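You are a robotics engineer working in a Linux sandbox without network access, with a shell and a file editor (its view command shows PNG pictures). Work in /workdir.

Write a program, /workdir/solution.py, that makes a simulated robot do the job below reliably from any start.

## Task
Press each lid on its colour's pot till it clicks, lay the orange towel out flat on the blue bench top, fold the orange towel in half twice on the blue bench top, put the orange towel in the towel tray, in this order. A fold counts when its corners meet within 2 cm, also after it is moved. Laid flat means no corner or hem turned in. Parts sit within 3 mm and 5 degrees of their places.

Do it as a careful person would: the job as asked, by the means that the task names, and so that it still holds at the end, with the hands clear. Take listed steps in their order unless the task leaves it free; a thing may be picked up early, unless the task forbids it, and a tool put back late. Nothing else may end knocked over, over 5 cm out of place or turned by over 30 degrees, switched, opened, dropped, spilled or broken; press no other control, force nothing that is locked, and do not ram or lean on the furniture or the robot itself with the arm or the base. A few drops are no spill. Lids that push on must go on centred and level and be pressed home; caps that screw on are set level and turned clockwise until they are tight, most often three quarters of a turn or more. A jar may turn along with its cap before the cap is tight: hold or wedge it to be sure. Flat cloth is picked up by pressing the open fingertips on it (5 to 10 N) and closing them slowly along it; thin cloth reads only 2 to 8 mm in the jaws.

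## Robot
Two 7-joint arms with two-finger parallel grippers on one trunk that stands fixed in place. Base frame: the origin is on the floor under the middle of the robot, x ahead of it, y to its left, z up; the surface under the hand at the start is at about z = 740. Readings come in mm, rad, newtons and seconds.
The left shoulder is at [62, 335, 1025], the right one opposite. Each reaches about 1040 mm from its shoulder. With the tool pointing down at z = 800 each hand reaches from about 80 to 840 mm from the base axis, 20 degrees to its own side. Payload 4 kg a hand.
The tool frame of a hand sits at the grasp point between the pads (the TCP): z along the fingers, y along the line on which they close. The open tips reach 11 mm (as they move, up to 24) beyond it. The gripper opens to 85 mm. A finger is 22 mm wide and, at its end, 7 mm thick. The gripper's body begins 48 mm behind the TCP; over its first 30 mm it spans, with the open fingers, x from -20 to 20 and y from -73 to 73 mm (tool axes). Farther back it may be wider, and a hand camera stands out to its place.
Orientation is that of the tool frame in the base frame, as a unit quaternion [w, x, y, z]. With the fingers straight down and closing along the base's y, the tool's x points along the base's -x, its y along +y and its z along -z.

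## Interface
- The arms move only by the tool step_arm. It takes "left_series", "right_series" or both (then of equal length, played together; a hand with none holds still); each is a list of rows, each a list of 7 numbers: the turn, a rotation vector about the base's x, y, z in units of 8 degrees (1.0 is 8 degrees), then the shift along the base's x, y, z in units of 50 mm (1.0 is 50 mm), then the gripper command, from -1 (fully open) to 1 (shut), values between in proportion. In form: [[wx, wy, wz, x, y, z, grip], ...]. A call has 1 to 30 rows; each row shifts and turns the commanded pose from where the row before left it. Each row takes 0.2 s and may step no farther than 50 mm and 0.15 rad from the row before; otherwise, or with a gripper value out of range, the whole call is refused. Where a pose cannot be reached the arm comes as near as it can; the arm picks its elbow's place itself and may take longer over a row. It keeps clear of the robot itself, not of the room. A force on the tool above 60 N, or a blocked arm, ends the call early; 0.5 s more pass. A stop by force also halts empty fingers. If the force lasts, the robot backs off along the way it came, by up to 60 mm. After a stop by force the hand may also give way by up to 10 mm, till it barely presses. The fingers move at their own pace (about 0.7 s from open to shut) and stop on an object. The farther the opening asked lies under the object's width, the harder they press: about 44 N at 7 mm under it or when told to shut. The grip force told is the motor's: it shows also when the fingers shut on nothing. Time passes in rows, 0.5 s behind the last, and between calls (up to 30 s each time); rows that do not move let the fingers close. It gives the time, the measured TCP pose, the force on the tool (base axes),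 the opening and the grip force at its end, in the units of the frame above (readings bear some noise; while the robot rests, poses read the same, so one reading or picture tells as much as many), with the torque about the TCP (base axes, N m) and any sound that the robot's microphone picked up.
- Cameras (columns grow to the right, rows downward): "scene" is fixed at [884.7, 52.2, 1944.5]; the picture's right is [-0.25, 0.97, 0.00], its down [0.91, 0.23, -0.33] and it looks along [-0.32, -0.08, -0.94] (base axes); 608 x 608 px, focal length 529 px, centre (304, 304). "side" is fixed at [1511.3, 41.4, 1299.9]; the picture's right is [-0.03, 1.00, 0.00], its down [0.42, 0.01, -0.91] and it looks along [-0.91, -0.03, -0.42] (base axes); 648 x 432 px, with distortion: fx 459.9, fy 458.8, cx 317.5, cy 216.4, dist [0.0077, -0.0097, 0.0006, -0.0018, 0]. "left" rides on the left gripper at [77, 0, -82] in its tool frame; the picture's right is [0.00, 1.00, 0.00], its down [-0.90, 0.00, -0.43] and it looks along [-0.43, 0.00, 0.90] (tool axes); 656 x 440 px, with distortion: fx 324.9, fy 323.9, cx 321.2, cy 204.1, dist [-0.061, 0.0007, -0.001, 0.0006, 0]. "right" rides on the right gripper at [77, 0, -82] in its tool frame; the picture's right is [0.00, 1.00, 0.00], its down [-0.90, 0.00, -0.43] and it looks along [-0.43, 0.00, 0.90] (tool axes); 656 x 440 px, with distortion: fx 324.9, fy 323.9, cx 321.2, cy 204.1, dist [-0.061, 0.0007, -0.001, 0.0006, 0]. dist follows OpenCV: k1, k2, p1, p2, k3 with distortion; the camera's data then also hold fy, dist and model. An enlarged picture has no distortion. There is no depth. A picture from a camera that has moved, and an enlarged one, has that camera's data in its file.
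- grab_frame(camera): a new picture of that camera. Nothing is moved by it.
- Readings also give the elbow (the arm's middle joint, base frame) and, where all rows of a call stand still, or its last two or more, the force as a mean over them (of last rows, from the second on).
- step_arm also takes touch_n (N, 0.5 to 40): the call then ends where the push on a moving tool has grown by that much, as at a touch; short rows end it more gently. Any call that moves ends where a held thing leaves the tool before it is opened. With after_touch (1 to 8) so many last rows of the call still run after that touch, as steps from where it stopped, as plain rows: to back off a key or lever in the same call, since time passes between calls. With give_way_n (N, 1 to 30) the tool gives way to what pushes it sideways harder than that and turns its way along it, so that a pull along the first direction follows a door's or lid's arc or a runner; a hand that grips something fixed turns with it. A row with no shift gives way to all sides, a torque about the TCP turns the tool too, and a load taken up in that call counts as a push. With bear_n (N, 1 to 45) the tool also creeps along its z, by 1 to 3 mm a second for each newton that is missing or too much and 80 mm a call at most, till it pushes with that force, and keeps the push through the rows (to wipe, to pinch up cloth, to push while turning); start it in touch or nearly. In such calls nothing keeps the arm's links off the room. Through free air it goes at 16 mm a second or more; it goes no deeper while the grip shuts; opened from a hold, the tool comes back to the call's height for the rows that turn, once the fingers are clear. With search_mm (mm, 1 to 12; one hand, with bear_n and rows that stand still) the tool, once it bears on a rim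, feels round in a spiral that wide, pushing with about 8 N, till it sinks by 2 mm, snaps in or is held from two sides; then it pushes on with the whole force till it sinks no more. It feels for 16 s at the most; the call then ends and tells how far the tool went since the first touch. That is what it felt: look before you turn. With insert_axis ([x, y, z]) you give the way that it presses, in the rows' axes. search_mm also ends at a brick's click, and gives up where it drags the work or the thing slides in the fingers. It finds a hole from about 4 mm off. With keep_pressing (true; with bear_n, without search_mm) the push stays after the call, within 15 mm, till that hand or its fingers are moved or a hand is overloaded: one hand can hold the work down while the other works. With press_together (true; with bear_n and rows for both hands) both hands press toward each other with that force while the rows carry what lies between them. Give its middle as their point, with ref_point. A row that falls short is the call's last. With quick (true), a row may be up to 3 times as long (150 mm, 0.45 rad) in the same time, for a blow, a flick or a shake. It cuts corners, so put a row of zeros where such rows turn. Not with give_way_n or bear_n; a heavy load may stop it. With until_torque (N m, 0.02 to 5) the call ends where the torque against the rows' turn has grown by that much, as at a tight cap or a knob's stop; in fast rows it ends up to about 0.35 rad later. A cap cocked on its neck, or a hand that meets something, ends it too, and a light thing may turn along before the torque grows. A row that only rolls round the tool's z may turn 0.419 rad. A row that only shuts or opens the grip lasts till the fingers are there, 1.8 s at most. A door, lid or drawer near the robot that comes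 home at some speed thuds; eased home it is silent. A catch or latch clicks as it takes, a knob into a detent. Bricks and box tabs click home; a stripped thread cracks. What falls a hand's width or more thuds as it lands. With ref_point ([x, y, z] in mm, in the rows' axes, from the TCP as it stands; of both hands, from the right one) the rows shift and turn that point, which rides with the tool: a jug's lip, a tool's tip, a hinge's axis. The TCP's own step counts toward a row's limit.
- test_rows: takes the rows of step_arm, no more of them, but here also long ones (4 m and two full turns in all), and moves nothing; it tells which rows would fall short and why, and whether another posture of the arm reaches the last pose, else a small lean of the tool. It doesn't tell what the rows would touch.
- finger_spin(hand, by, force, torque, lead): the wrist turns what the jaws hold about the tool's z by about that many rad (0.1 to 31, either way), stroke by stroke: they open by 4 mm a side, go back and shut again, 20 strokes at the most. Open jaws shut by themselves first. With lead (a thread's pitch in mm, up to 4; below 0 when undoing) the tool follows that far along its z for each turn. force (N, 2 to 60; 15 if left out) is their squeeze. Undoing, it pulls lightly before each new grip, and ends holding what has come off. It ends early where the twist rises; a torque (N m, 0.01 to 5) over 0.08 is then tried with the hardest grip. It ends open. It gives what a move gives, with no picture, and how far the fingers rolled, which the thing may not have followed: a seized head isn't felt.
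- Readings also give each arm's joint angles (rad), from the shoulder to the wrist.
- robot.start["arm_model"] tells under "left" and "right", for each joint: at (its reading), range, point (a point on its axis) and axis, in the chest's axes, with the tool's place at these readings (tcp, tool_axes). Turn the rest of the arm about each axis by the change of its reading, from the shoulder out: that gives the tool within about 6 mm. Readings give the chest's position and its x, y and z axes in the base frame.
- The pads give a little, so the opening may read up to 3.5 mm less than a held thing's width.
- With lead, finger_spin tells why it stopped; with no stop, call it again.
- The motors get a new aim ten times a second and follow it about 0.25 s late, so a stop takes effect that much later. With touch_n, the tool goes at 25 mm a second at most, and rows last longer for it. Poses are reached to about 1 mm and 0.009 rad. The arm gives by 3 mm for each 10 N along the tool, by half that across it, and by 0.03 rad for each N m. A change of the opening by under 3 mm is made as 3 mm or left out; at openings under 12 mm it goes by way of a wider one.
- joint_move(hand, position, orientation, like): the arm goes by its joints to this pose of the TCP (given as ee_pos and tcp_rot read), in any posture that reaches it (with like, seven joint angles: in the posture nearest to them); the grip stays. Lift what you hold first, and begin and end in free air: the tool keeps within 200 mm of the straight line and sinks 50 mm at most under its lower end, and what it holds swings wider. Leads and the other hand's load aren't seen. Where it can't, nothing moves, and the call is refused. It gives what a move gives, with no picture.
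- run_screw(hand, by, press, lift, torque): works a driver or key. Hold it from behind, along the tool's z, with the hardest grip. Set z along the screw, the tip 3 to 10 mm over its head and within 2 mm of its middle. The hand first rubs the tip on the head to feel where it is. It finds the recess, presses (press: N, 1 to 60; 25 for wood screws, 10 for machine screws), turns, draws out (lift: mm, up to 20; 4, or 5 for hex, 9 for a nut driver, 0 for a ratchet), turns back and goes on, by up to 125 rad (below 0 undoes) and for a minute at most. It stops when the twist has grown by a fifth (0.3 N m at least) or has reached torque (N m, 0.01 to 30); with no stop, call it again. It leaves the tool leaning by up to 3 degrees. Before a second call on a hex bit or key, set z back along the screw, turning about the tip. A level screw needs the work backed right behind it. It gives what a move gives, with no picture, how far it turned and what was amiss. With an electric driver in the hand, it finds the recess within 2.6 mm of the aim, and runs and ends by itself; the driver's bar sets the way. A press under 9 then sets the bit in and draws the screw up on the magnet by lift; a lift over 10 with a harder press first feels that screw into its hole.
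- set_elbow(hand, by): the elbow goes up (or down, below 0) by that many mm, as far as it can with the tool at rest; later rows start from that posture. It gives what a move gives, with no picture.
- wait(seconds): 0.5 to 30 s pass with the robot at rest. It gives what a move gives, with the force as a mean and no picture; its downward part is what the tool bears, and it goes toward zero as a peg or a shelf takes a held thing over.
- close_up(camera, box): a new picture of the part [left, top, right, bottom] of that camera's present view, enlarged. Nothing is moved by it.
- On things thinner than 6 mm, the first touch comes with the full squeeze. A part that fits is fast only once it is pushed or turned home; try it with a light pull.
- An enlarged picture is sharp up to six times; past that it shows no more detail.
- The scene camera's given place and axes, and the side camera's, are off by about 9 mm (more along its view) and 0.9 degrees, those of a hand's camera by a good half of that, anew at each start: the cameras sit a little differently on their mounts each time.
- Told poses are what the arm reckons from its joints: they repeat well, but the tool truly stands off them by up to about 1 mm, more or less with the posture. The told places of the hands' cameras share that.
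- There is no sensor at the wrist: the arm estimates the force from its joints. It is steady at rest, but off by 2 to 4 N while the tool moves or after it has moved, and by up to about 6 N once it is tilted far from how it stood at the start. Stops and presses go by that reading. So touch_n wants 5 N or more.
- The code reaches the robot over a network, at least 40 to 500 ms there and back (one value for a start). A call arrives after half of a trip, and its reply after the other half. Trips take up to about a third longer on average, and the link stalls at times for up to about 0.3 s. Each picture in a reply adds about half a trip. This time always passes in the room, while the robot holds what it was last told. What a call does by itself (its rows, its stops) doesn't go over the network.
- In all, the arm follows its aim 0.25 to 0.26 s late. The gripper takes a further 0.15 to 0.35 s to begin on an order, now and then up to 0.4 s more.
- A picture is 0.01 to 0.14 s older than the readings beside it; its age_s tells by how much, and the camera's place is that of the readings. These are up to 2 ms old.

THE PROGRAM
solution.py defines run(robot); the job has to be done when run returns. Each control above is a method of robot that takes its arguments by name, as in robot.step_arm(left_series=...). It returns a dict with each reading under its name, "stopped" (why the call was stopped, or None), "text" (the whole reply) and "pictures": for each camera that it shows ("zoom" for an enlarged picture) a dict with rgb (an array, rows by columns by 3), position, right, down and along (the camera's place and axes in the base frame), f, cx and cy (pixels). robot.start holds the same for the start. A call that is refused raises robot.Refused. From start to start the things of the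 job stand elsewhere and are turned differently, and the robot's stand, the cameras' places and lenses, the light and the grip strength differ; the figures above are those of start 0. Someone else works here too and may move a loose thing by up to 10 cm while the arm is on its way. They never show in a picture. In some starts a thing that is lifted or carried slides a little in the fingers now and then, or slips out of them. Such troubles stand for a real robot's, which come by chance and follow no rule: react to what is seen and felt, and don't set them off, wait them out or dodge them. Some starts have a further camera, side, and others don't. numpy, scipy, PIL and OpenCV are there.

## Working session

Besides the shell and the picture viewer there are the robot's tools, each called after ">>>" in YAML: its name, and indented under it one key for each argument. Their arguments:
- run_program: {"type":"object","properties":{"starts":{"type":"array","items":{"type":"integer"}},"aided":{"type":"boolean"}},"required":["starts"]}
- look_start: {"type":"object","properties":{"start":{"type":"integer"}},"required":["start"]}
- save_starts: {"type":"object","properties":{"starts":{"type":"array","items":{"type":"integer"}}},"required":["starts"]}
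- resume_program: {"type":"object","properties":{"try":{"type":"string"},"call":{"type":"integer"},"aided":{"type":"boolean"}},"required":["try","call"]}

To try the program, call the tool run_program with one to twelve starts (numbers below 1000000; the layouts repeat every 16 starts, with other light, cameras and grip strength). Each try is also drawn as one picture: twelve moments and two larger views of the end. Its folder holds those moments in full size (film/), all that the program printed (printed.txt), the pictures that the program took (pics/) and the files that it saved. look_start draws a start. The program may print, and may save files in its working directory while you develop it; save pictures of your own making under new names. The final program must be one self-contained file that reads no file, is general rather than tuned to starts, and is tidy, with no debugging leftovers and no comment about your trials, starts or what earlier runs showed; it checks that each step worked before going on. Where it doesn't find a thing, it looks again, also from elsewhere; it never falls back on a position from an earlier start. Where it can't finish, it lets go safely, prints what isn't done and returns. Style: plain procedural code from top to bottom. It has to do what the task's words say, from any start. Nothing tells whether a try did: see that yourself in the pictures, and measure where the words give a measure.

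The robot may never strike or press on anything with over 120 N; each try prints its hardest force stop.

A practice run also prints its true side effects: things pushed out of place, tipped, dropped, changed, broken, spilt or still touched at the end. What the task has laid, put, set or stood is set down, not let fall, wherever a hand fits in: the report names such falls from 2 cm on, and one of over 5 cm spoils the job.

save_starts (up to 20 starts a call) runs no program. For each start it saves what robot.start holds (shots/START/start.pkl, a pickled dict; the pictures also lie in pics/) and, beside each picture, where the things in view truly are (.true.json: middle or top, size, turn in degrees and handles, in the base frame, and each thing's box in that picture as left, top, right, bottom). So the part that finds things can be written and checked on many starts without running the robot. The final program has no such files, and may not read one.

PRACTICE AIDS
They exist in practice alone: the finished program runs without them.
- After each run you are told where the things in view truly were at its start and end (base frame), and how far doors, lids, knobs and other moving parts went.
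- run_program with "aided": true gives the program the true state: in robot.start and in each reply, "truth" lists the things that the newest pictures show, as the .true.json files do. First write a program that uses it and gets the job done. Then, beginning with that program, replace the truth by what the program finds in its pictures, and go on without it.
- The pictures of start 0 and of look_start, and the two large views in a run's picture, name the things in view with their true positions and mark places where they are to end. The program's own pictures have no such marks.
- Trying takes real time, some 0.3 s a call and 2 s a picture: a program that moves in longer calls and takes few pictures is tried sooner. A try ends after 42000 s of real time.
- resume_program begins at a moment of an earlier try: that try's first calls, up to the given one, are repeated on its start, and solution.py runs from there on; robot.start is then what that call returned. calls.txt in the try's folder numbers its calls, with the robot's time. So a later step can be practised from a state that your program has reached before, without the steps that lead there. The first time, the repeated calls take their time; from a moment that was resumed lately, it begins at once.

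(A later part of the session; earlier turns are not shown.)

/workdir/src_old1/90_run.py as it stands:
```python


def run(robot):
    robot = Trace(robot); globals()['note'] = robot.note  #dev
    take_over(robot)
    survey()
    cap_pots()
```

View /workdir/v/a.png

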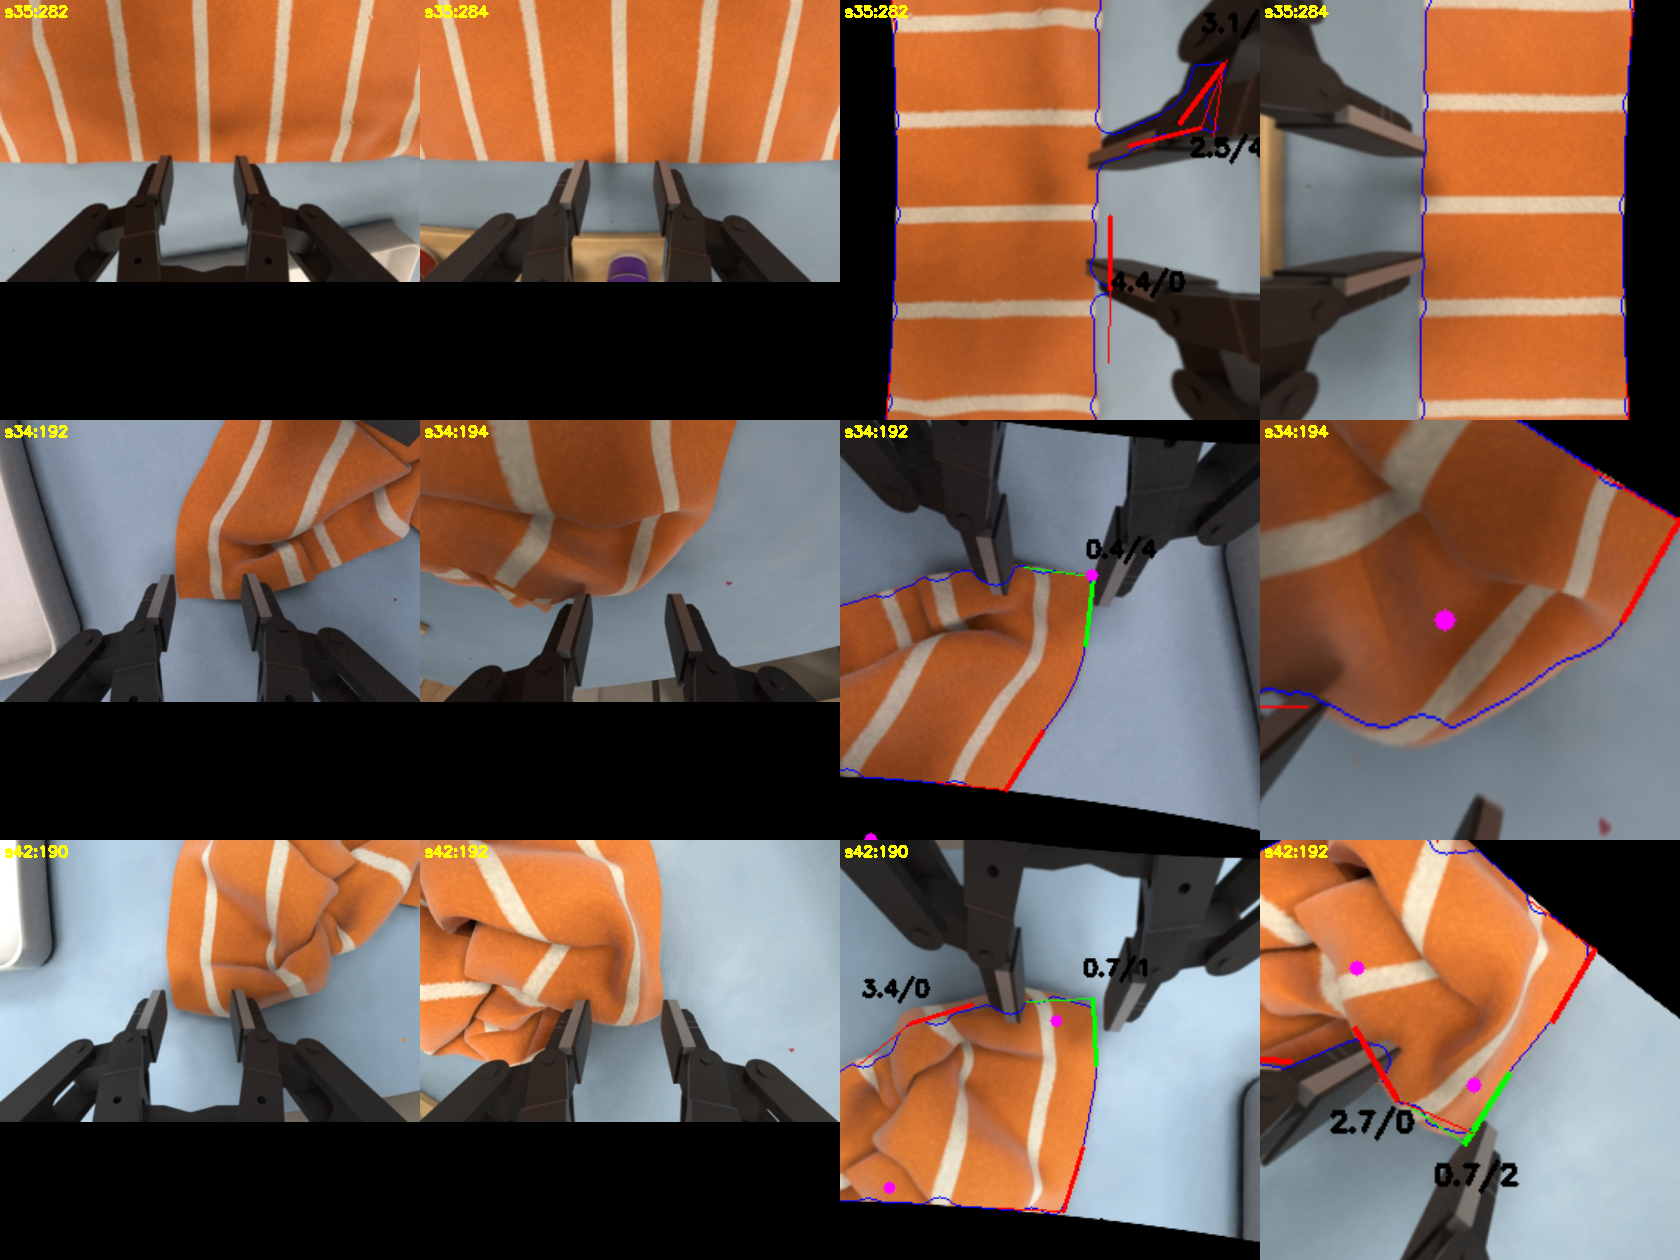

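```bash
cd /workdir; wc -l src/*.py; cat src/10_motion.py
```

```text
  216 src/10_motion.py
   76 src/20_seeing.py
  239 src/30_lids.py
  110 src/35_bench.py
  179 src/40_towelsight.py
  241 src/50_handling.py
  202 src/60_spread.py
  117 src/70_fold.py
   25 src/90_run.py
 1405 total
"""Caps the four paint pots, then spreads the towel, folds it twice and lays it in the tray.

Lengths are in mm and angles in degrees, in the base frame. A pose of a hand is an array of seven:
the place of its TCP (3), the lean of its fingers toward x and y (2), its yaw and its opening.
"""
import cv2
import numpy as np
from scipy.optimize import least_squares
from scipy.spatial.transform import Rotation

HANDS = ("left", "right")
SIDE = {"left": 1, "right": -1}
OTHER = {"left": "right", "right": "left"}
SHOULDER = {"left": np.array([62.0, 335.0, 1025.0]), "right": np.array([62.0, -335.0, 1025.0])}
UPPER_ARM, FOREARM, HAND_LENGTH = 421.0, 314.0, 310.0
FINGERS_DOWN = np.diag([-1.0, 1.0, -1.0])
CAMERA_PLACE = np.array([77.0, 0.0, -82.0])
SIGHT_LINE = np.array([-0.391, 0.0, 0.921])   # through a hand camera's picture, a little above its middle
UP = np.array([0.0, 0.0, 1.0])
BENCH = 740.0
OPEN = 85.0

state = {}   # the robot, its latest reply, and what has been found out about the room
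aim = {}     # the pose that each hand was last brought to
mount = {}   # how each hand camera sits off its told place: a shift and a turn in tool axes


class Trouble(Exception):
    """The job cannot go on."""


# ---------------------------------------------------------------- geometry

def length(vector):
    return float(np.linalg.norm(vector))


def unit(vector):
    return np.asarray(vector, float) / max(length(vector), 1e-9)


def heading(angle):
    return np.array([np.cos(np.radians(angle)), np.sin(np.radians(angle))])


def left_of(direction):
    return np.array([-direction[1], direction[0]])


def angle_of(vector):
    return float(np.degrees(np.arctan2(vector[1], vector[0])))


def wrap(angle, period=360):
    return (angle + period / 2) % period - period / 2


def bearing(hand, place):
    """The direction from the hand's shoulder to a place."""
    return angle_of(np.asarray(place)[:2] - SHOULDER[hand][:2])


def pose(place, z, yaw, opening, lean=(0, 0)):
    return np.array([place[0], place[1], z, lean[0], lean[1], yaw, opening], float)


def shifted(old, shift=(0, 0, 0), opening=None):
    new = old.copy()
    new[:len(shift)] += shift
    if opening is not None:
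        new[6] = opening
    return new


def tool_axes(at):
    lean = Rotation.from_rotvec([at[4], -at[3], 0], degrees=True)
    return (lean * Rotation.from_euler("z", at[5], degrees=True)).as_matrix() @ FINGERS_DOWN


def tip_reach(opening):
    """How far the fingertips stand beyond the TCP."""
    return np.sqrt(57.15 ** 2 - (opening / 2 - 6) ** 2) - 32.85


def within_reach(hand, at):
    """Whether the arm gets there with its elbow up, neither stretched out nor too bent at the wrist."""
    fingers = tool_axes(at)[:, 2]
    wrist = at[:3] - HAND_LENGTH * fingers - SHOULDER[hand]
    far = length(wrist)
    if not 260 < far < 712:
        return False
    bend = np.arccos((FOREARM ** 2 + far ** 2 - UPPER_ARM ** 2) / (2 * FOREARM * far))
    rise = np.arctan2(wrist[2], length(wrist[:2])) - bend
    forearm = np.append(unit(wrist[:2]) * np.cos(rise), np.sin(rise))
    return forearm @ fingers > np.cos(np.radians(103))


def leant_out(hand, at):
    """The pose with its fingers leant away from the shoulder, or toward it, as far as reaching it takes."""
    outward = heading(bearing(hand, at))
    for lean in sorted(range(-30, 80, 2), key=abs):
        new = shifted(at, [0, 0, 0, *(lean * outward)])
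        if within_reach(hand, new):
            return new
    return at


# ---------------------------------------------------------------- motion

def reading(hand, name):
    return np.array(state["reply"][hand + "_" + name], float)


def measured_axes(hand):
    return Rotation.from_quat(np.roll(reading(hand, "tcp_rot"), -1)).as_matrix()


def adopt_measured_pose(hand):
    axes = measured_axes(hand)
    lean = unit(axes[:2, 2]) * np.degrees(np.arccos(np.clip(-axes[2, 2], -1, 1)))
    upright = Rotation.from_rotvec([-lean[1], lean[0], 0], degrees=True).as_matrix() @ axes
    yaw = aim[hand][5] + wrap(angle_of(-upright[:, 0]) - aim[hand][5])
    aim[hand] = np.array([*reading(hand, "ee_pos"), *lean, yaw, aim[hand][6]])


def row_between(old, new):
    turn = Rotation.from_matrix(tool_axes(new) @ tool_axes(old).T).as_rotvec(degrees=True)
    grip = np.clip(1 - 2 * new[6] / OPEN, -1, 1)
    return [float(value) for value in (*(turn / 8), *((new[:3] - old[:3]) / 50), grip)]


def move(*legs, step=45.0, **options):
    """Moves through the legs and tells whether the end was reached.

    A leg is a dict of poses by hand. It may also set its own "step" a row, or its least number of "rows".
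    """
    hands = [hand for hand in HANDS if any(hand in leg for leg in legs)]
    track = [{hand: aim[hand] for hand in hands}]
    for leg in legs:
        start = track[-1]
        change = {hand: leg.get(hand, start[hand]) - start[hand] for hand in hands}
        rows = max(max(length(way[:3]) / leg.get("step", step), (length(way[3:5]) + abs(way[5])) / 8)
                   for way in change.values())
        rows = max(leg.get("rows", 1), int(np.ceil(rows - 1e-6)))
        for row in range(1, rows + 1):
            track.append({hand: shifted(start[hand], way[:6] * row / rows, start[hand][6] + way[6])
                          for hand, way in change.items()})
    state["told"] = ""
    for first in range(0, len(track) - 1, 30):
        part = track[first:first + 31]
        series = {hand + "_series": [row_between(old[hand], new[hand]) for old, new in zip(part, part[1:])]
                  for hand in hands}
        state["reply"] = state["robot"].step_arm(**series, **options)
        state["told"] += state["reply"]["text"]
        aim.update(part[-1])
        cut_short = bool(state["reply"]["stopped"]) or "out of reach" in state["reply"]["text"]
        if cut_short:
            break
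    for hand in hands:
        adopt_measured_pose(hand)
    return not cut_short


def set_opening(hands, opening):
    move({hand: shifted(aim[hand], opening=opening) for hand in hands})


def swing_to(hand, at):
    """Goes to a pose in free air by the joints, which also brings the elbow up."""
    posture = [-np.radians(bearing(hand, at)), 0.45, 0.0, 1.5, 0.0, 1.2, 0.0]
    orientation = np.roll(Rotation.from_matrix(tool_axes(at)).as_quat(), 1)
    try:
        state["reply"] = state["robot"].joint_move(
            hand=hand, position=at[:3].tolist(), orientation=orientation.tolist(), like=posture)
    except state["robot"].Refused:
        return False
    aim[hand] = shifted(at, opening=aim[hand][6])
    adopt_measured_pose(hand)
    return length(aim[hand][:3] - at[:3]) < 10


def travel(hand, to, height=870.0):
    """Takes an empty hand to a pose, crossing the bench at a safe height."""
    def raised(at):
        return leant_out(hand, shifted(at, [0, 0, max(0.0, height - at[2])]))

    legs = [{hand: raised(aim[hand])}] if aim[hand][2] < height - 1 else []
    legs += [{hand: raised(to)}] if to[2] < height - 1 else []
    if move(*legs, {hand: to}):
        return True
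    move({hand: shifted(aim[hand], [0, 0, max(0.0, 930 - aim[hand][2])])})
    above = raised(shifted(to, [0, 0, max(0.0, 930 - to[2])]))
    return swing_to(hand, above) and move({hand: to})


def rest_pose(hand):
    place = SHOULDER[hand][:2] + [330, SIDE[hand] * 220]
    return pose(place, 1000, bearing(hand, place) + 180, OPEN)


def park(hand):
    if length(aim[hand][:3] - rest_pose(hand)[:3]) > 30:
        travel(hand, rest_pose(hand))


def take_over(robot):
    """Starts both arms off from their resting places with the elbows up."""
    state.clear()
    state.update(robot=robot, reply=robot.start, told="", twist={})
    for hand in HANDS:
        aim[hand] = pose((0, 0), 0, 180, OPEN)
        mount[hand] = np.zeros(6)
        adopt_measured_pose(hand)
    for hand in HANDS:
        if not swing_to(hand, rest_pose(hand)):
            park(hand)
```

```bash
cd /workdir; cat src/50_handling.py src/70_fold.py src/90_run.py
```

```text
# ---------------------------------------------------------------- handling the towel
#
# A grip is a place, the direction along which the fingers close there, and the direction in which the cloth is to
# lead off toward the other hand. Cloth buckles best along its weave, so the fingers close along an edge if one shows.

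PINCH_OPENING = 40.0
HEM_INSET, SIDE_INSET = 28.0, 18.0   # how far in from the hem and from the side a corner is pinched


class Lost(Exception):
    """The towel is not held, or does not lie, as it should."""


def thickness(hand):
    return float(reading(hand, "gripper_width"))


def has_cloth(hand):
    return aim[hand][6] == 0 and thickness(hand) >= 0.8


def fingertips(hand):
    return aim[hand][:3] + tool_axes(aim[hand])[:, 2] * tip_reach(aim[hand][6])


def tips_pose(place, height, yaw, opening, lean):
    """The pose that has its fingertips over a place, their lowest edge that high above the bench."""
    at = pose(place, BENCH + height + 11 * np.sin(np.radians(length(lean))), yaw, opening, lean)
    return shifted(at, -tool_axes(at)[:, 2] * tip_reach(opening))


def level_pose(hand, place, height, yaw, opening, lean=(0, 0)):
    """A pose with both fingertips equally high, as near that yaw and lean as the reach allows."""
    outward = bearing(hand, place)
    askew = wrap(yaw - outward, 180)
    for swivel in range(0, 91, 10):
        eased = np.sign(askew) * min(swivel, abs(askew))
        way = heading(outward + askew - eased)
        for tilt in sorted(range(-24, 25 + swivel // 3, 2), key=lambda tilt: abs(tilt - way @ lean)):
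            at = tips_pose(place, height, yaw - eased, opening, tilt * way)
            if within_reach(hand, at) and within_reach(hand, shifted(at, [0, 0, 45])):
                return at
    raise Lost


def holding(hand, place, height, lead, lean=(0, 0)):
    """The pose that holds the pinched cloth over a place, leading off from the fingers along `lead`."""
    outward = bearing(hand, place)
    yaw = outward + 180 + np.clip(wrap(angle_of(lead) - state["twist"][hand] - outward - 180), -140, 140)
    for tilt in sorted(range(-30, 82, 2), key=abs):
        at = tips_pose(place, height, yaw, 0, lean + tilt * heading(outward))
        if within_reach(hand, at):
            break
    return at


def kept_apart(places, pose_for):
    """Poses over a place for each hand, leant apart as far as wrists and cameras need; a far hand leans least."""
    for lean in range(0, 32, 2):
        toward = {hand: unit(places.get(OTHER[hand], place) - place) for hand, place in places.items()}
        poses = {hand: pose_for(hand, lean * min(1, 1 + way[0]) * way) for hand, way in toward.items()}
        wrists = [at[:3] - HAND_LENGTH * tool_axes(at)[:, 2] for at in poses.values()]
        cameras = [at[:3] + tool_axes(at) @ CAMERA_PLACE for at in poses.values()]
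        if len(poses) == 1 or (length(wrists[0] - wrists[1]) > 240 and length(cameras[0] - cameras[1]) > 110):
            break
    return poses


def both_holding(middle, height, span, line=90.0):
    """Both hands either side of a place, `line` pointing from the right one to the left one."""
    places = {hand: middle + SIDE[hand] * heading(line) * span / 2 for hand in HANDS}
    return kept_apart(places, lambda hand, lean: holding(hand, places[hand], height, -SIDE[hand] * heading(line), lean))


def pinch_yaw(hand, place, closing, lead):
    """Of the two yaws that close the fingers along a direction, the one that leaves the wrist room to turn."""
    wanted = angle_of(lead) + 180 + 45 * SIDE[hand]
    middle = bearing(hand, place) + 180
    turn = wrap(wanted + wrap(angle_of(closing) + 90 - wanted, 180) - middle)
    return middle + (turn if abs(turn) <= 118 else wrap(turn + 180))


def pressing_poses(grips, opening):
    """The poses that put the fingertips on the bench at these grips."""
    return kept_apart({hand: grip[0] for hand, grip in grips.items()},
                      lambda hand, lean: level_pose(hand, grips[hand][0], -2, pinch_yaw(hand, *grips[hand]), opening, lean))


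def touch_down(poses, pile, plan=None):
    """Brings the fingertips down on cloth at most `pile` high, unless it no longer lies as in the plan."""
    if not all(travel(hand, shifted(at, [0, 0, 45]), height=at[2] + 90) for hand, at in poses.items()):
        raise Lost
    if plan and not undisturbed(plan, poses):
        raise Lost
    move({hand: shifted(at, [0, 0, pile + 6]) for hand, at in poses.items()}, step=20)
    move(poses, step=5, touch_n=6)


def work_fingers(hands, opening, force, drift):
    """Opens or shuts the fingers slowly while they press on the cloth; each hand shifts by its drift meanwhile."""
    rows = []
    for part in np.linspace(0, 1, 9)[1:]:
        rows.append({})
        for hand in hands:
            before = aim[hand][6]
            width = before + part * (opening - before)
            sink = tool_axes(aim[hand])[:, 2] * (tip_reach(before) - tip_reach(width))
            # Rows that also shift a little do not wait for the fingers, which then move evenly.
            rows[-1][hand] = shifted(aim[hand], sink + part * np.append(drift.get(hand, (0.4, 0)), 0), width)
    move({"rows": 2}, *rows, {"rows": 2}, bear_n=force)


def withdraw(hands):
    move({hand: shifted(aim[hand], -50 * tool_axes(aim[hand])[:, 2]) for hand in hands}, step=17)


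def let_go(hands, opening=50.0):
    set_opening(hands, opening)
    withdraw(hands)


def pinch(grips, pile, plan=None, thinnest=1.7, thickest=30.0, drift=None):
    """Presses the open fingertips on the cloth and closes them along it; tells whether each holds a proper fold."""
    touch_down(pressing_poses(grips, PINCH_OPENING), pile, plan)
    work_fingers(grips, 0, 9, drift or {})
    for hand, (place, closing, lead) in grips.items():
        state["twist"][hand] = angle_of(lead) - aim[hand][5]
        note('pinched', hand, np.round(place), 'w', thickness(hand), 'g', reading(hand, 'grasp_force'), 'lean', round(length(aim[hand][3:5])), 'twist', round(wrap(state['twist'][hand])))  #dev
    if all(thinnest < thickness(hand) < thickest for hand in grips):
        return True
    work_fingers(grips, PINCH_OPENING, 6, {hand: -way for hand, way in (drift or {}).items()})
    withdraw(grips)
    return False


def smooth_out(strokes, pile):
    """Sets two fingertips down at a place and spreads them: one holds the cloth, the other wipes it outward."""
    grips = {hand: (place + 6 * outward, outward, -outward) for hand, (place, outward) in strokes.items()}
    poses = pressing_poses(grips, 12)
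    closing = {hand: heading(at[5] + 90) for hand, at in poses.items()}
    outward = {hand: way * np.sign(way @ strokes[hand][1]) for hand, way in closing.items()}
    touch_down({hand: shifted(at, [0, 0, 0, *(2 * outward[hand])]) for hand, at in poses.items()}, pile)
    work_fingers(strokes, 70, 7, {hand: 29 * way for hand, way in outward.items()})
    withdraw(strokes)
    report('smoothed')  #dev


def fingers_fit(place, closing):
    reach = PINCH_OPENING / 2 + 14
    return all(room_at(point) > 3 for point in patch(place, closing, (-reach, 0, reach), left_of(closing), (-13, 13)))


def corner_grip(corner, deep=False):
    """A grip at a point of the outline where the fingers have room, or None."""
    tip, hem, side, inward = (corner[part] for part in ("tip", "hem", "side", "inward"))
    grips = [(tip + depth * inward, heading(angle_of(inward) + turn), inward)
             for depth in (32, 44, 56) for turn in (0, 30, -30, 60, -60)]
    if corner["woven"] and deep:
        grips.insert(0, (tip + 60 * inward, side, inward))
    elif corner["woven"]:
        grips[:0] = [(tip + (SIDE_INSET + more) * hem + (HEM_INSET + further) * side, side, hem)
                     for more, further in ((0, 0), (12, 0), (0, 12))]
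    return next((grip for grip in grips if fingers_fit(*grip[:2])), None)


def take_corner(hand, corner, deep=False):
    """Looks closely at a point of the outline and pinches it up; gives it as seen then, or None."""
    expected = corner["tip"]
    for _ in range(3):
        grip = corner_grip(corner, deep)
        if grip is None:
            return None
        turn = wrap(pinch_yaw(hand, *grip) - bearing(hand, grip[0]) - 180)
        plan = plan_of(look(hand, corner["tip"] + 10 * corner["inward"], BENCH, 250, np.clip(turn, -90, 90)))
        close = [seen for seen in corners_of(plan) if length(seen["tip"] - expected) < 45]
        note('examine', hand, np.round(corner['tip']), [(np.round(c['tip']), c['flaws']) for c in close])  #dev
        if close and close[0]["flaw"] < max(1, corner["flaw"]):
            corner = close[0]
        elif close:
            corner = dict(corner, tip=nearest([seen["tip"] for seen in close], expected, 45))
        grip = corner_grip(corner, deep)
        if grip is None or not share(plan, "cloth", grip[0]):
            return None
        if pinch({hand: grip}, 14.0 if corner["flaw"] < 1 else 30.0):
            return corner
    return None


def carry(*legs, step=40.0):
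    """Moves hands that hold the towel, and makes sure that they still do."""
    arrived = move(*legs, step=step)
    if not arrived or not all(has_cloth(hand) for hand in HANDS if any(hand in leg for leg in legs)):
        raise Lost


def held_line():
    """Middle, span and direction of the line from the right hand's fingertips to the left one's."""
    left, right = fingertips("left")[:2], fingertips("right")[:2]
    return (left + right) / 2, length(left - right), angle_of(left - right)


def hoist(to, height, span, line):
    """Lifts the towel with both hands till it hangs free, then takes it over a place."""
    middle, _, start = held_line()
    turn = wrap(line - start)
    carry({hand: leant_out(hand, shifted(aim[hand], [0, 0, 20])) for hand in HANDS}, step=10)
    carry(*[both_holding(middle + part ** 2 * (to - middle), 20 + min(1, 1.6 * part) * (height - 20), span,
                         start + part * turn) for part in np.linspace(0, 1, 9)[1:]], step=32)


def tauten(middle, height, most):
    """Draws the hands apart till the cloth between them pulls; gives a span that keeps it nearly taut."""
    taut = not move(both_holding(middle, height, most), step=2.5, touch_n=8)
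    span = held_line()[1] - 7 * taut
    note('taut', taut, round(span), reading('left', 'ft_force'), reading('right', 'ft_force'))  #dev
    return span


def laying_path(end, direction, hanging):
    """Places and heights for a hold that lets hanging cloth touch down trailing, and lays it out up to `end`."""
    stations = [(1.25 * hanging + 70, hanging + 7), (hanging + 10, hanging - 18), (hanging - 40, hanging - 38),
                (40, 28), (0, 5)]
    return [(end - way * direction, height) for way, height in stations]


def put_down():
    """Lowers whatever the hands still hold onto the free strip of bench and lets go of it."""
    holders = [hand for hand in HANDS if has_cloth(hand)]
    if len(holders) == 2:
        move(both_holding(strip_place(330), 330, min(held_line()[1], 240)))
    for hand in HANDS:
        if hand not in holders[:1] and length(aim[hand][:3] - rest_pose(hand)[:3]) > 30:
            let_go([hand])
            park(hand)
    for hand in holders[:1]:
        lead = (0, -SIDE[hand])
        move({hand: leant_out(hand, shifted(aim[hand], [0, 0, max(0.0, 930 - aim[hand][2])]))},
             {hand: holding(hand, strip_place(400), 420, lead)}, {hand: holding(hand, strip_place(130), 20, lead), "step": 30})
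        let_go([hand])


# ---------------------------------------------------------------- folding it and putting it away

FOLDED_ONCE = np.array([TOWEL_WIDTH, TOWEL_LENGTH / 2])
FOLDED_TWICE = np.array([TOWEL_LENGTH / 2, TOWEL_WIDTH / 2])
GRIP_MARGIN = 20.0   # between a hold on a crease and the towel's edge


def neatly_folded(shape, sizes):
    """Whether the layers lie on each other so well that they cover hardly more than one of them does."""
    excess = shape["sizes"] - sizes
    return excess.min() > -10 and excess.max() < 14 and shape["gaps"].max() < 12 and shape["stray"] < 4


def grips_along(middle, line, size):
    """A grip at either end of a line across the towel."""
    return {hand: (middle + SIDE[hand] * line * (size / 2 - GRIP_MARGIN), left_of(line), -SIDE[hand] * line)
            for hand in HANDS}


def lay_folded(end, direction, hanging, line):
    """Lifts the pinched crease till the halves hang together, and lays them out with the crease at `end`."""
    span = held_line()[1]
    path = laying_path(end, direction, hanging)
    hoist(path[0][0], hanging + 25, span, line)
    report('hanging')  #dev
    carry(both_holding(*path[0], span, line), {"rows": 3}, step=20)
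    side_view()  #dev
    carry(*[both_holding(*station, span, line) for station in path[1:]], step=20)
    let_go(HANDS, 24)


def fold_across(plan):
    """Folds the flat towel hem to hem; gives its plan."""
    for _ in range(3):
        shape = shape_of(plan)
        grips = grips_along(shape["centre"], left_of(shape["along"]), TOWEL_WIDTH)
        grips = {hand: (on_stripe(plan, place, closing), closing, lead) for hand, (place, closing, lead) in grips.items()}
        if lies_flat(shape) and pinch(grips, 8, plan):
            crease = max(40, 360 - state["near"])
            lay_folded(strip_place(crease), heading(180), TOWEL_LENGTH / 2 - 8, 90)
            return overview(430, strip_place(crease + 100))
        plan = overview()
    raise Lost


def fold_again(plan):
    """Folds the doubled towel side to side; gives its plan."""
    for _ in range(4):
        shape = shape_of(plan)
        if not neatly_folded(shape, FOLDED_ONCE):
            break
        line = left_of(shape["along"]) * np.sign(left_of(shape["along"])[0])
        if pinch(grips_along(shape["centre"], line, FOLDED_ONCE[1]), 10, plan, thinnest=2.7, thickest=8):
            lay_folded(np.array([shape["centre"][0], state["middle"] + 110]), heading(90), TOWEL_WIDTH / 2 - 12, 0)
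            return overview(400, np.array([shape["centre"][0], state["middle"] + 45]))
        plan = overview(430, shape["centre"])
    raise Lost


def lay_in_tray():
    """Carries the hanging towel over the tray's far wall, lets it touch down there and lays it out across."""
    centre, along, _ = state["tray"]
    span, line = held_line()[1], angle_of(along) + 6
    across = heading(line + 90)
    hoist(centre + 135 * across, 190, span, line)
    carry(both_holding(centre + 135 * across, 142, span, line), {"rows": 2}, step=20)
    side_view()  #dev
    carry(*[both_holding(centre + way * across, height, span, line)
            for way, height in ((100, 100), (60, 60), (20, 32), (-58, 16))], step=15)
    let_go(HANDS, 24)


def put_in_tray(plan):
    """Takes the folded towel by its last crease into the tray, and checks that it lies there as neatly."""
    find_tray([state["tray"][0]] + tray_spots())
    for _ in range(4):
        shape = shape_of(plan)
        if not neatly_folded(shape, FOLDED_TWICE):
            break
        outward = left_of(shape["along"])
        grips = grips_along(shape["centre"] + (shape["sizes"][1] / 2 - 8) * outward, shape["along"], FOLDED_TWICE[0])
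        if pinch(grips, 20, plan, thinnest=3.5, drift={hand: -17 * outward for hand in HANDS}):
            lay_in_tray()
            plan = overview(400, state["tray"][0])
            shape = shape_of(plan)
            if neatly_folded(shape, FOLDED_TWICE) and max(outside("tray", corner) for corner in shape["corners"]) < 0:
                return shape
            break
        plan = overview(400, shape["centre"])
    raise Lost


def see_to_towel():
    """Spreads, folds and puts away the towel, beginning again wherever a step has gone wrong."""
    shake_out = False
    while state["reply"]["time"] < state["deadline"]:
        plan = spread_towel(shake_out)
        note('STAGE flat')  #dev
        try:
            plan = fold_across(plan)
            note('STAGE fold1')  #dev
            plan = fold_again(plan)
            note('STAGE fold2')  #dev
            shape = put_in_tray(plan)
            note('STAGE tray')  #dev
            corner = shape["corners"][0]
            outward = unit(shape["along"] + left_of(shape["along"]))
            smooth_out({"left": (corner - 70 * outward, outward)}, 24)
            overview(400, state["tray"][0])
            return
        except Lost:
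            note('LOST', __import__('traceback').format_exc().split('File')[-2:])  #dev
            shake_out = True
            put_down()
    raise Trouble("the towel was not folded and put in the tray")


def run(robot):
    robot = Trace(robot); globals()['note'] = robot.note  #dev
    take_over(robot)
    state["deadline"] = 620
    try:
        survey()
        cap_pots()
        find_free_strip()
        see_to_towel()
        print("The lids are on, and the towel lies folded in the tray.")
    except Trouble as trouble:
        print("Not done:", trouble)
    for hand in HANDS:
        park(hand)


def side_view():  #dev
    if 'side' in state["robot"].start["pictures"]: state["robot"].grab_frame(camera="side")  #dev
def report(tag):  #dev
    for t in state['reply'].get('truth', []):  #dev
        if t['name'] == 'orange towel':  #dev
            o = np.array(t['own_corners']); d = lambda i, j: round(length(o[i] - o[j]))  #dev
            note('REPORT', tag, 'hems', d(0, 1), d(3, 2), 'sides', d(0, 3), d(1, 2), 'diag', d(0, 2), d(1, 3), 'top', t['top_z'], 'open', t['lies_open'], np.round(o - [0, 0, 740]).astype(int).tolist())  #dev
```

```bash
cd /workdir; cat dev/common.py dev/exp10.py
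```

```text
def truth(name):
    for t in state['reply'].get('truth',[]):
        if t['name']==name: return t
def own(): return np.array(truth('orange towel')['own_corners'])
def dev_zone():
    import os,json,glob
    n=int(os.getcwd().split('start')[-1]); state['n']=n; T={}
    for f in sorted(glob.glob(f'/workdir/shots/{n%16}/pics/*.true.json')):
        d=json.load(open(f)); T.update({t['name']:t for t in (d if isinstance(d,list) else d['things'])})
    b=T['blue bench top']['top']; t=T['tray']; a=np.radians(t['yaw'])
    edge=t['top'][1]-120*abs(np.sin(a))-150*abs(np.cos(a))
    state['near']=b[0]-359; state['middle']=(edge+b[1]-270)/2; state['T']=T; state['rack']=(np.array([state['near']+199,b[1]-300]),heading(0),np.array([152,30]))
    state['tray']=(np.array(t['top'][:2]),heading(wrap(t['yaw']+90,180)),np.array([150,120])); state['twist']={h:180 for h in HANDS}; state['deadline']=1e9
def dev_start(robot,resume=False):
    import pickle
    robot = Trace(robot); globals()['note'] = robot.note
    if resume:
        state.update(robot=robot,reply=robot.start,told='')
        for h in HANDS:
            aim[h]=pose((0,0),0,bearing(h,reading(h,'ee_pos'))+180,0 if thickness(h)<12 else thickness(h)); adopt_measured_pose(h)
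    else: take_over(robot)
    dev_zone(); M=pickle.load(open('/workdir/dev/mounts.pkl','rb'))
    if state['n'] in M: mount.update(M[state['n']])
    else: survey()
def rel(tag,mid=None,line=None):
    if mid is None: mid,_,line=held_line()
    o=own(); a=heading(line); note('REL',tag,[(round((p[:2]-mid)@a),round((p[:2]-mid)@left_of(a)),round(p[2]-740)) for p in o],'most',round(max(length(p-q) for p in o for q in o)),'flat',round(max(length((p-q)[:2]) for p in o for q in o)),'top',truth('orange towel')['top_z'],[(thickness(h),float(reading(h,'grasp_force')),float(reading(h,'ft_force')[2])) for h in HANDS])
def pics():
    for h in HANDS: state['robot'].grab_frame(camera=h)
    side_view()
OPENING, OFFSET = 55, 0
def close_on(hands,opening,force=9):
    rows=[]
    for k,width in enumerate([*np.arange(opening-5,8,-5),0],1):
        rows.append({h:shifted(aim[h],tool_axes(aim[h])[:,2]*(tip_reach(opening)-tip_reach(width))+[0.05*k,0,0],width) for h in hands})
    move({'rows':2},*rows,bear_n=force)
def run(robot):
    dev_start(robot,True)
    plan=overview(430,own()[:,:2].mean(0)-[50,50]); shape=shape_of(plan)
    line=left_of(shape["along"])*np.sign(left_of(shape["along"])[0])
    grips=grips_along(shape["centre"]+OFFSET*left_of(line),line,FOLDED_ONCE[1])
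    touch_down(pressing_poses(grips,OPENING),10); rel('down')
    close_on(HANDS,OPENING); rel('closed')
    for hand,(place,closing,lead) in grips.items(): state["twist"][hand]=angle_of(lead)-aim[hand][5]
    for up in(3,3,3,8):
        move({h:shifted(aim[h],[0,0,up]) for h in HANDS}); rel(f'up {up}')
    pics()
    mid,span,ln=held_line()
    move(both_holding(mid,165,span,ln),step=25); rel('hanging'); pics()
```

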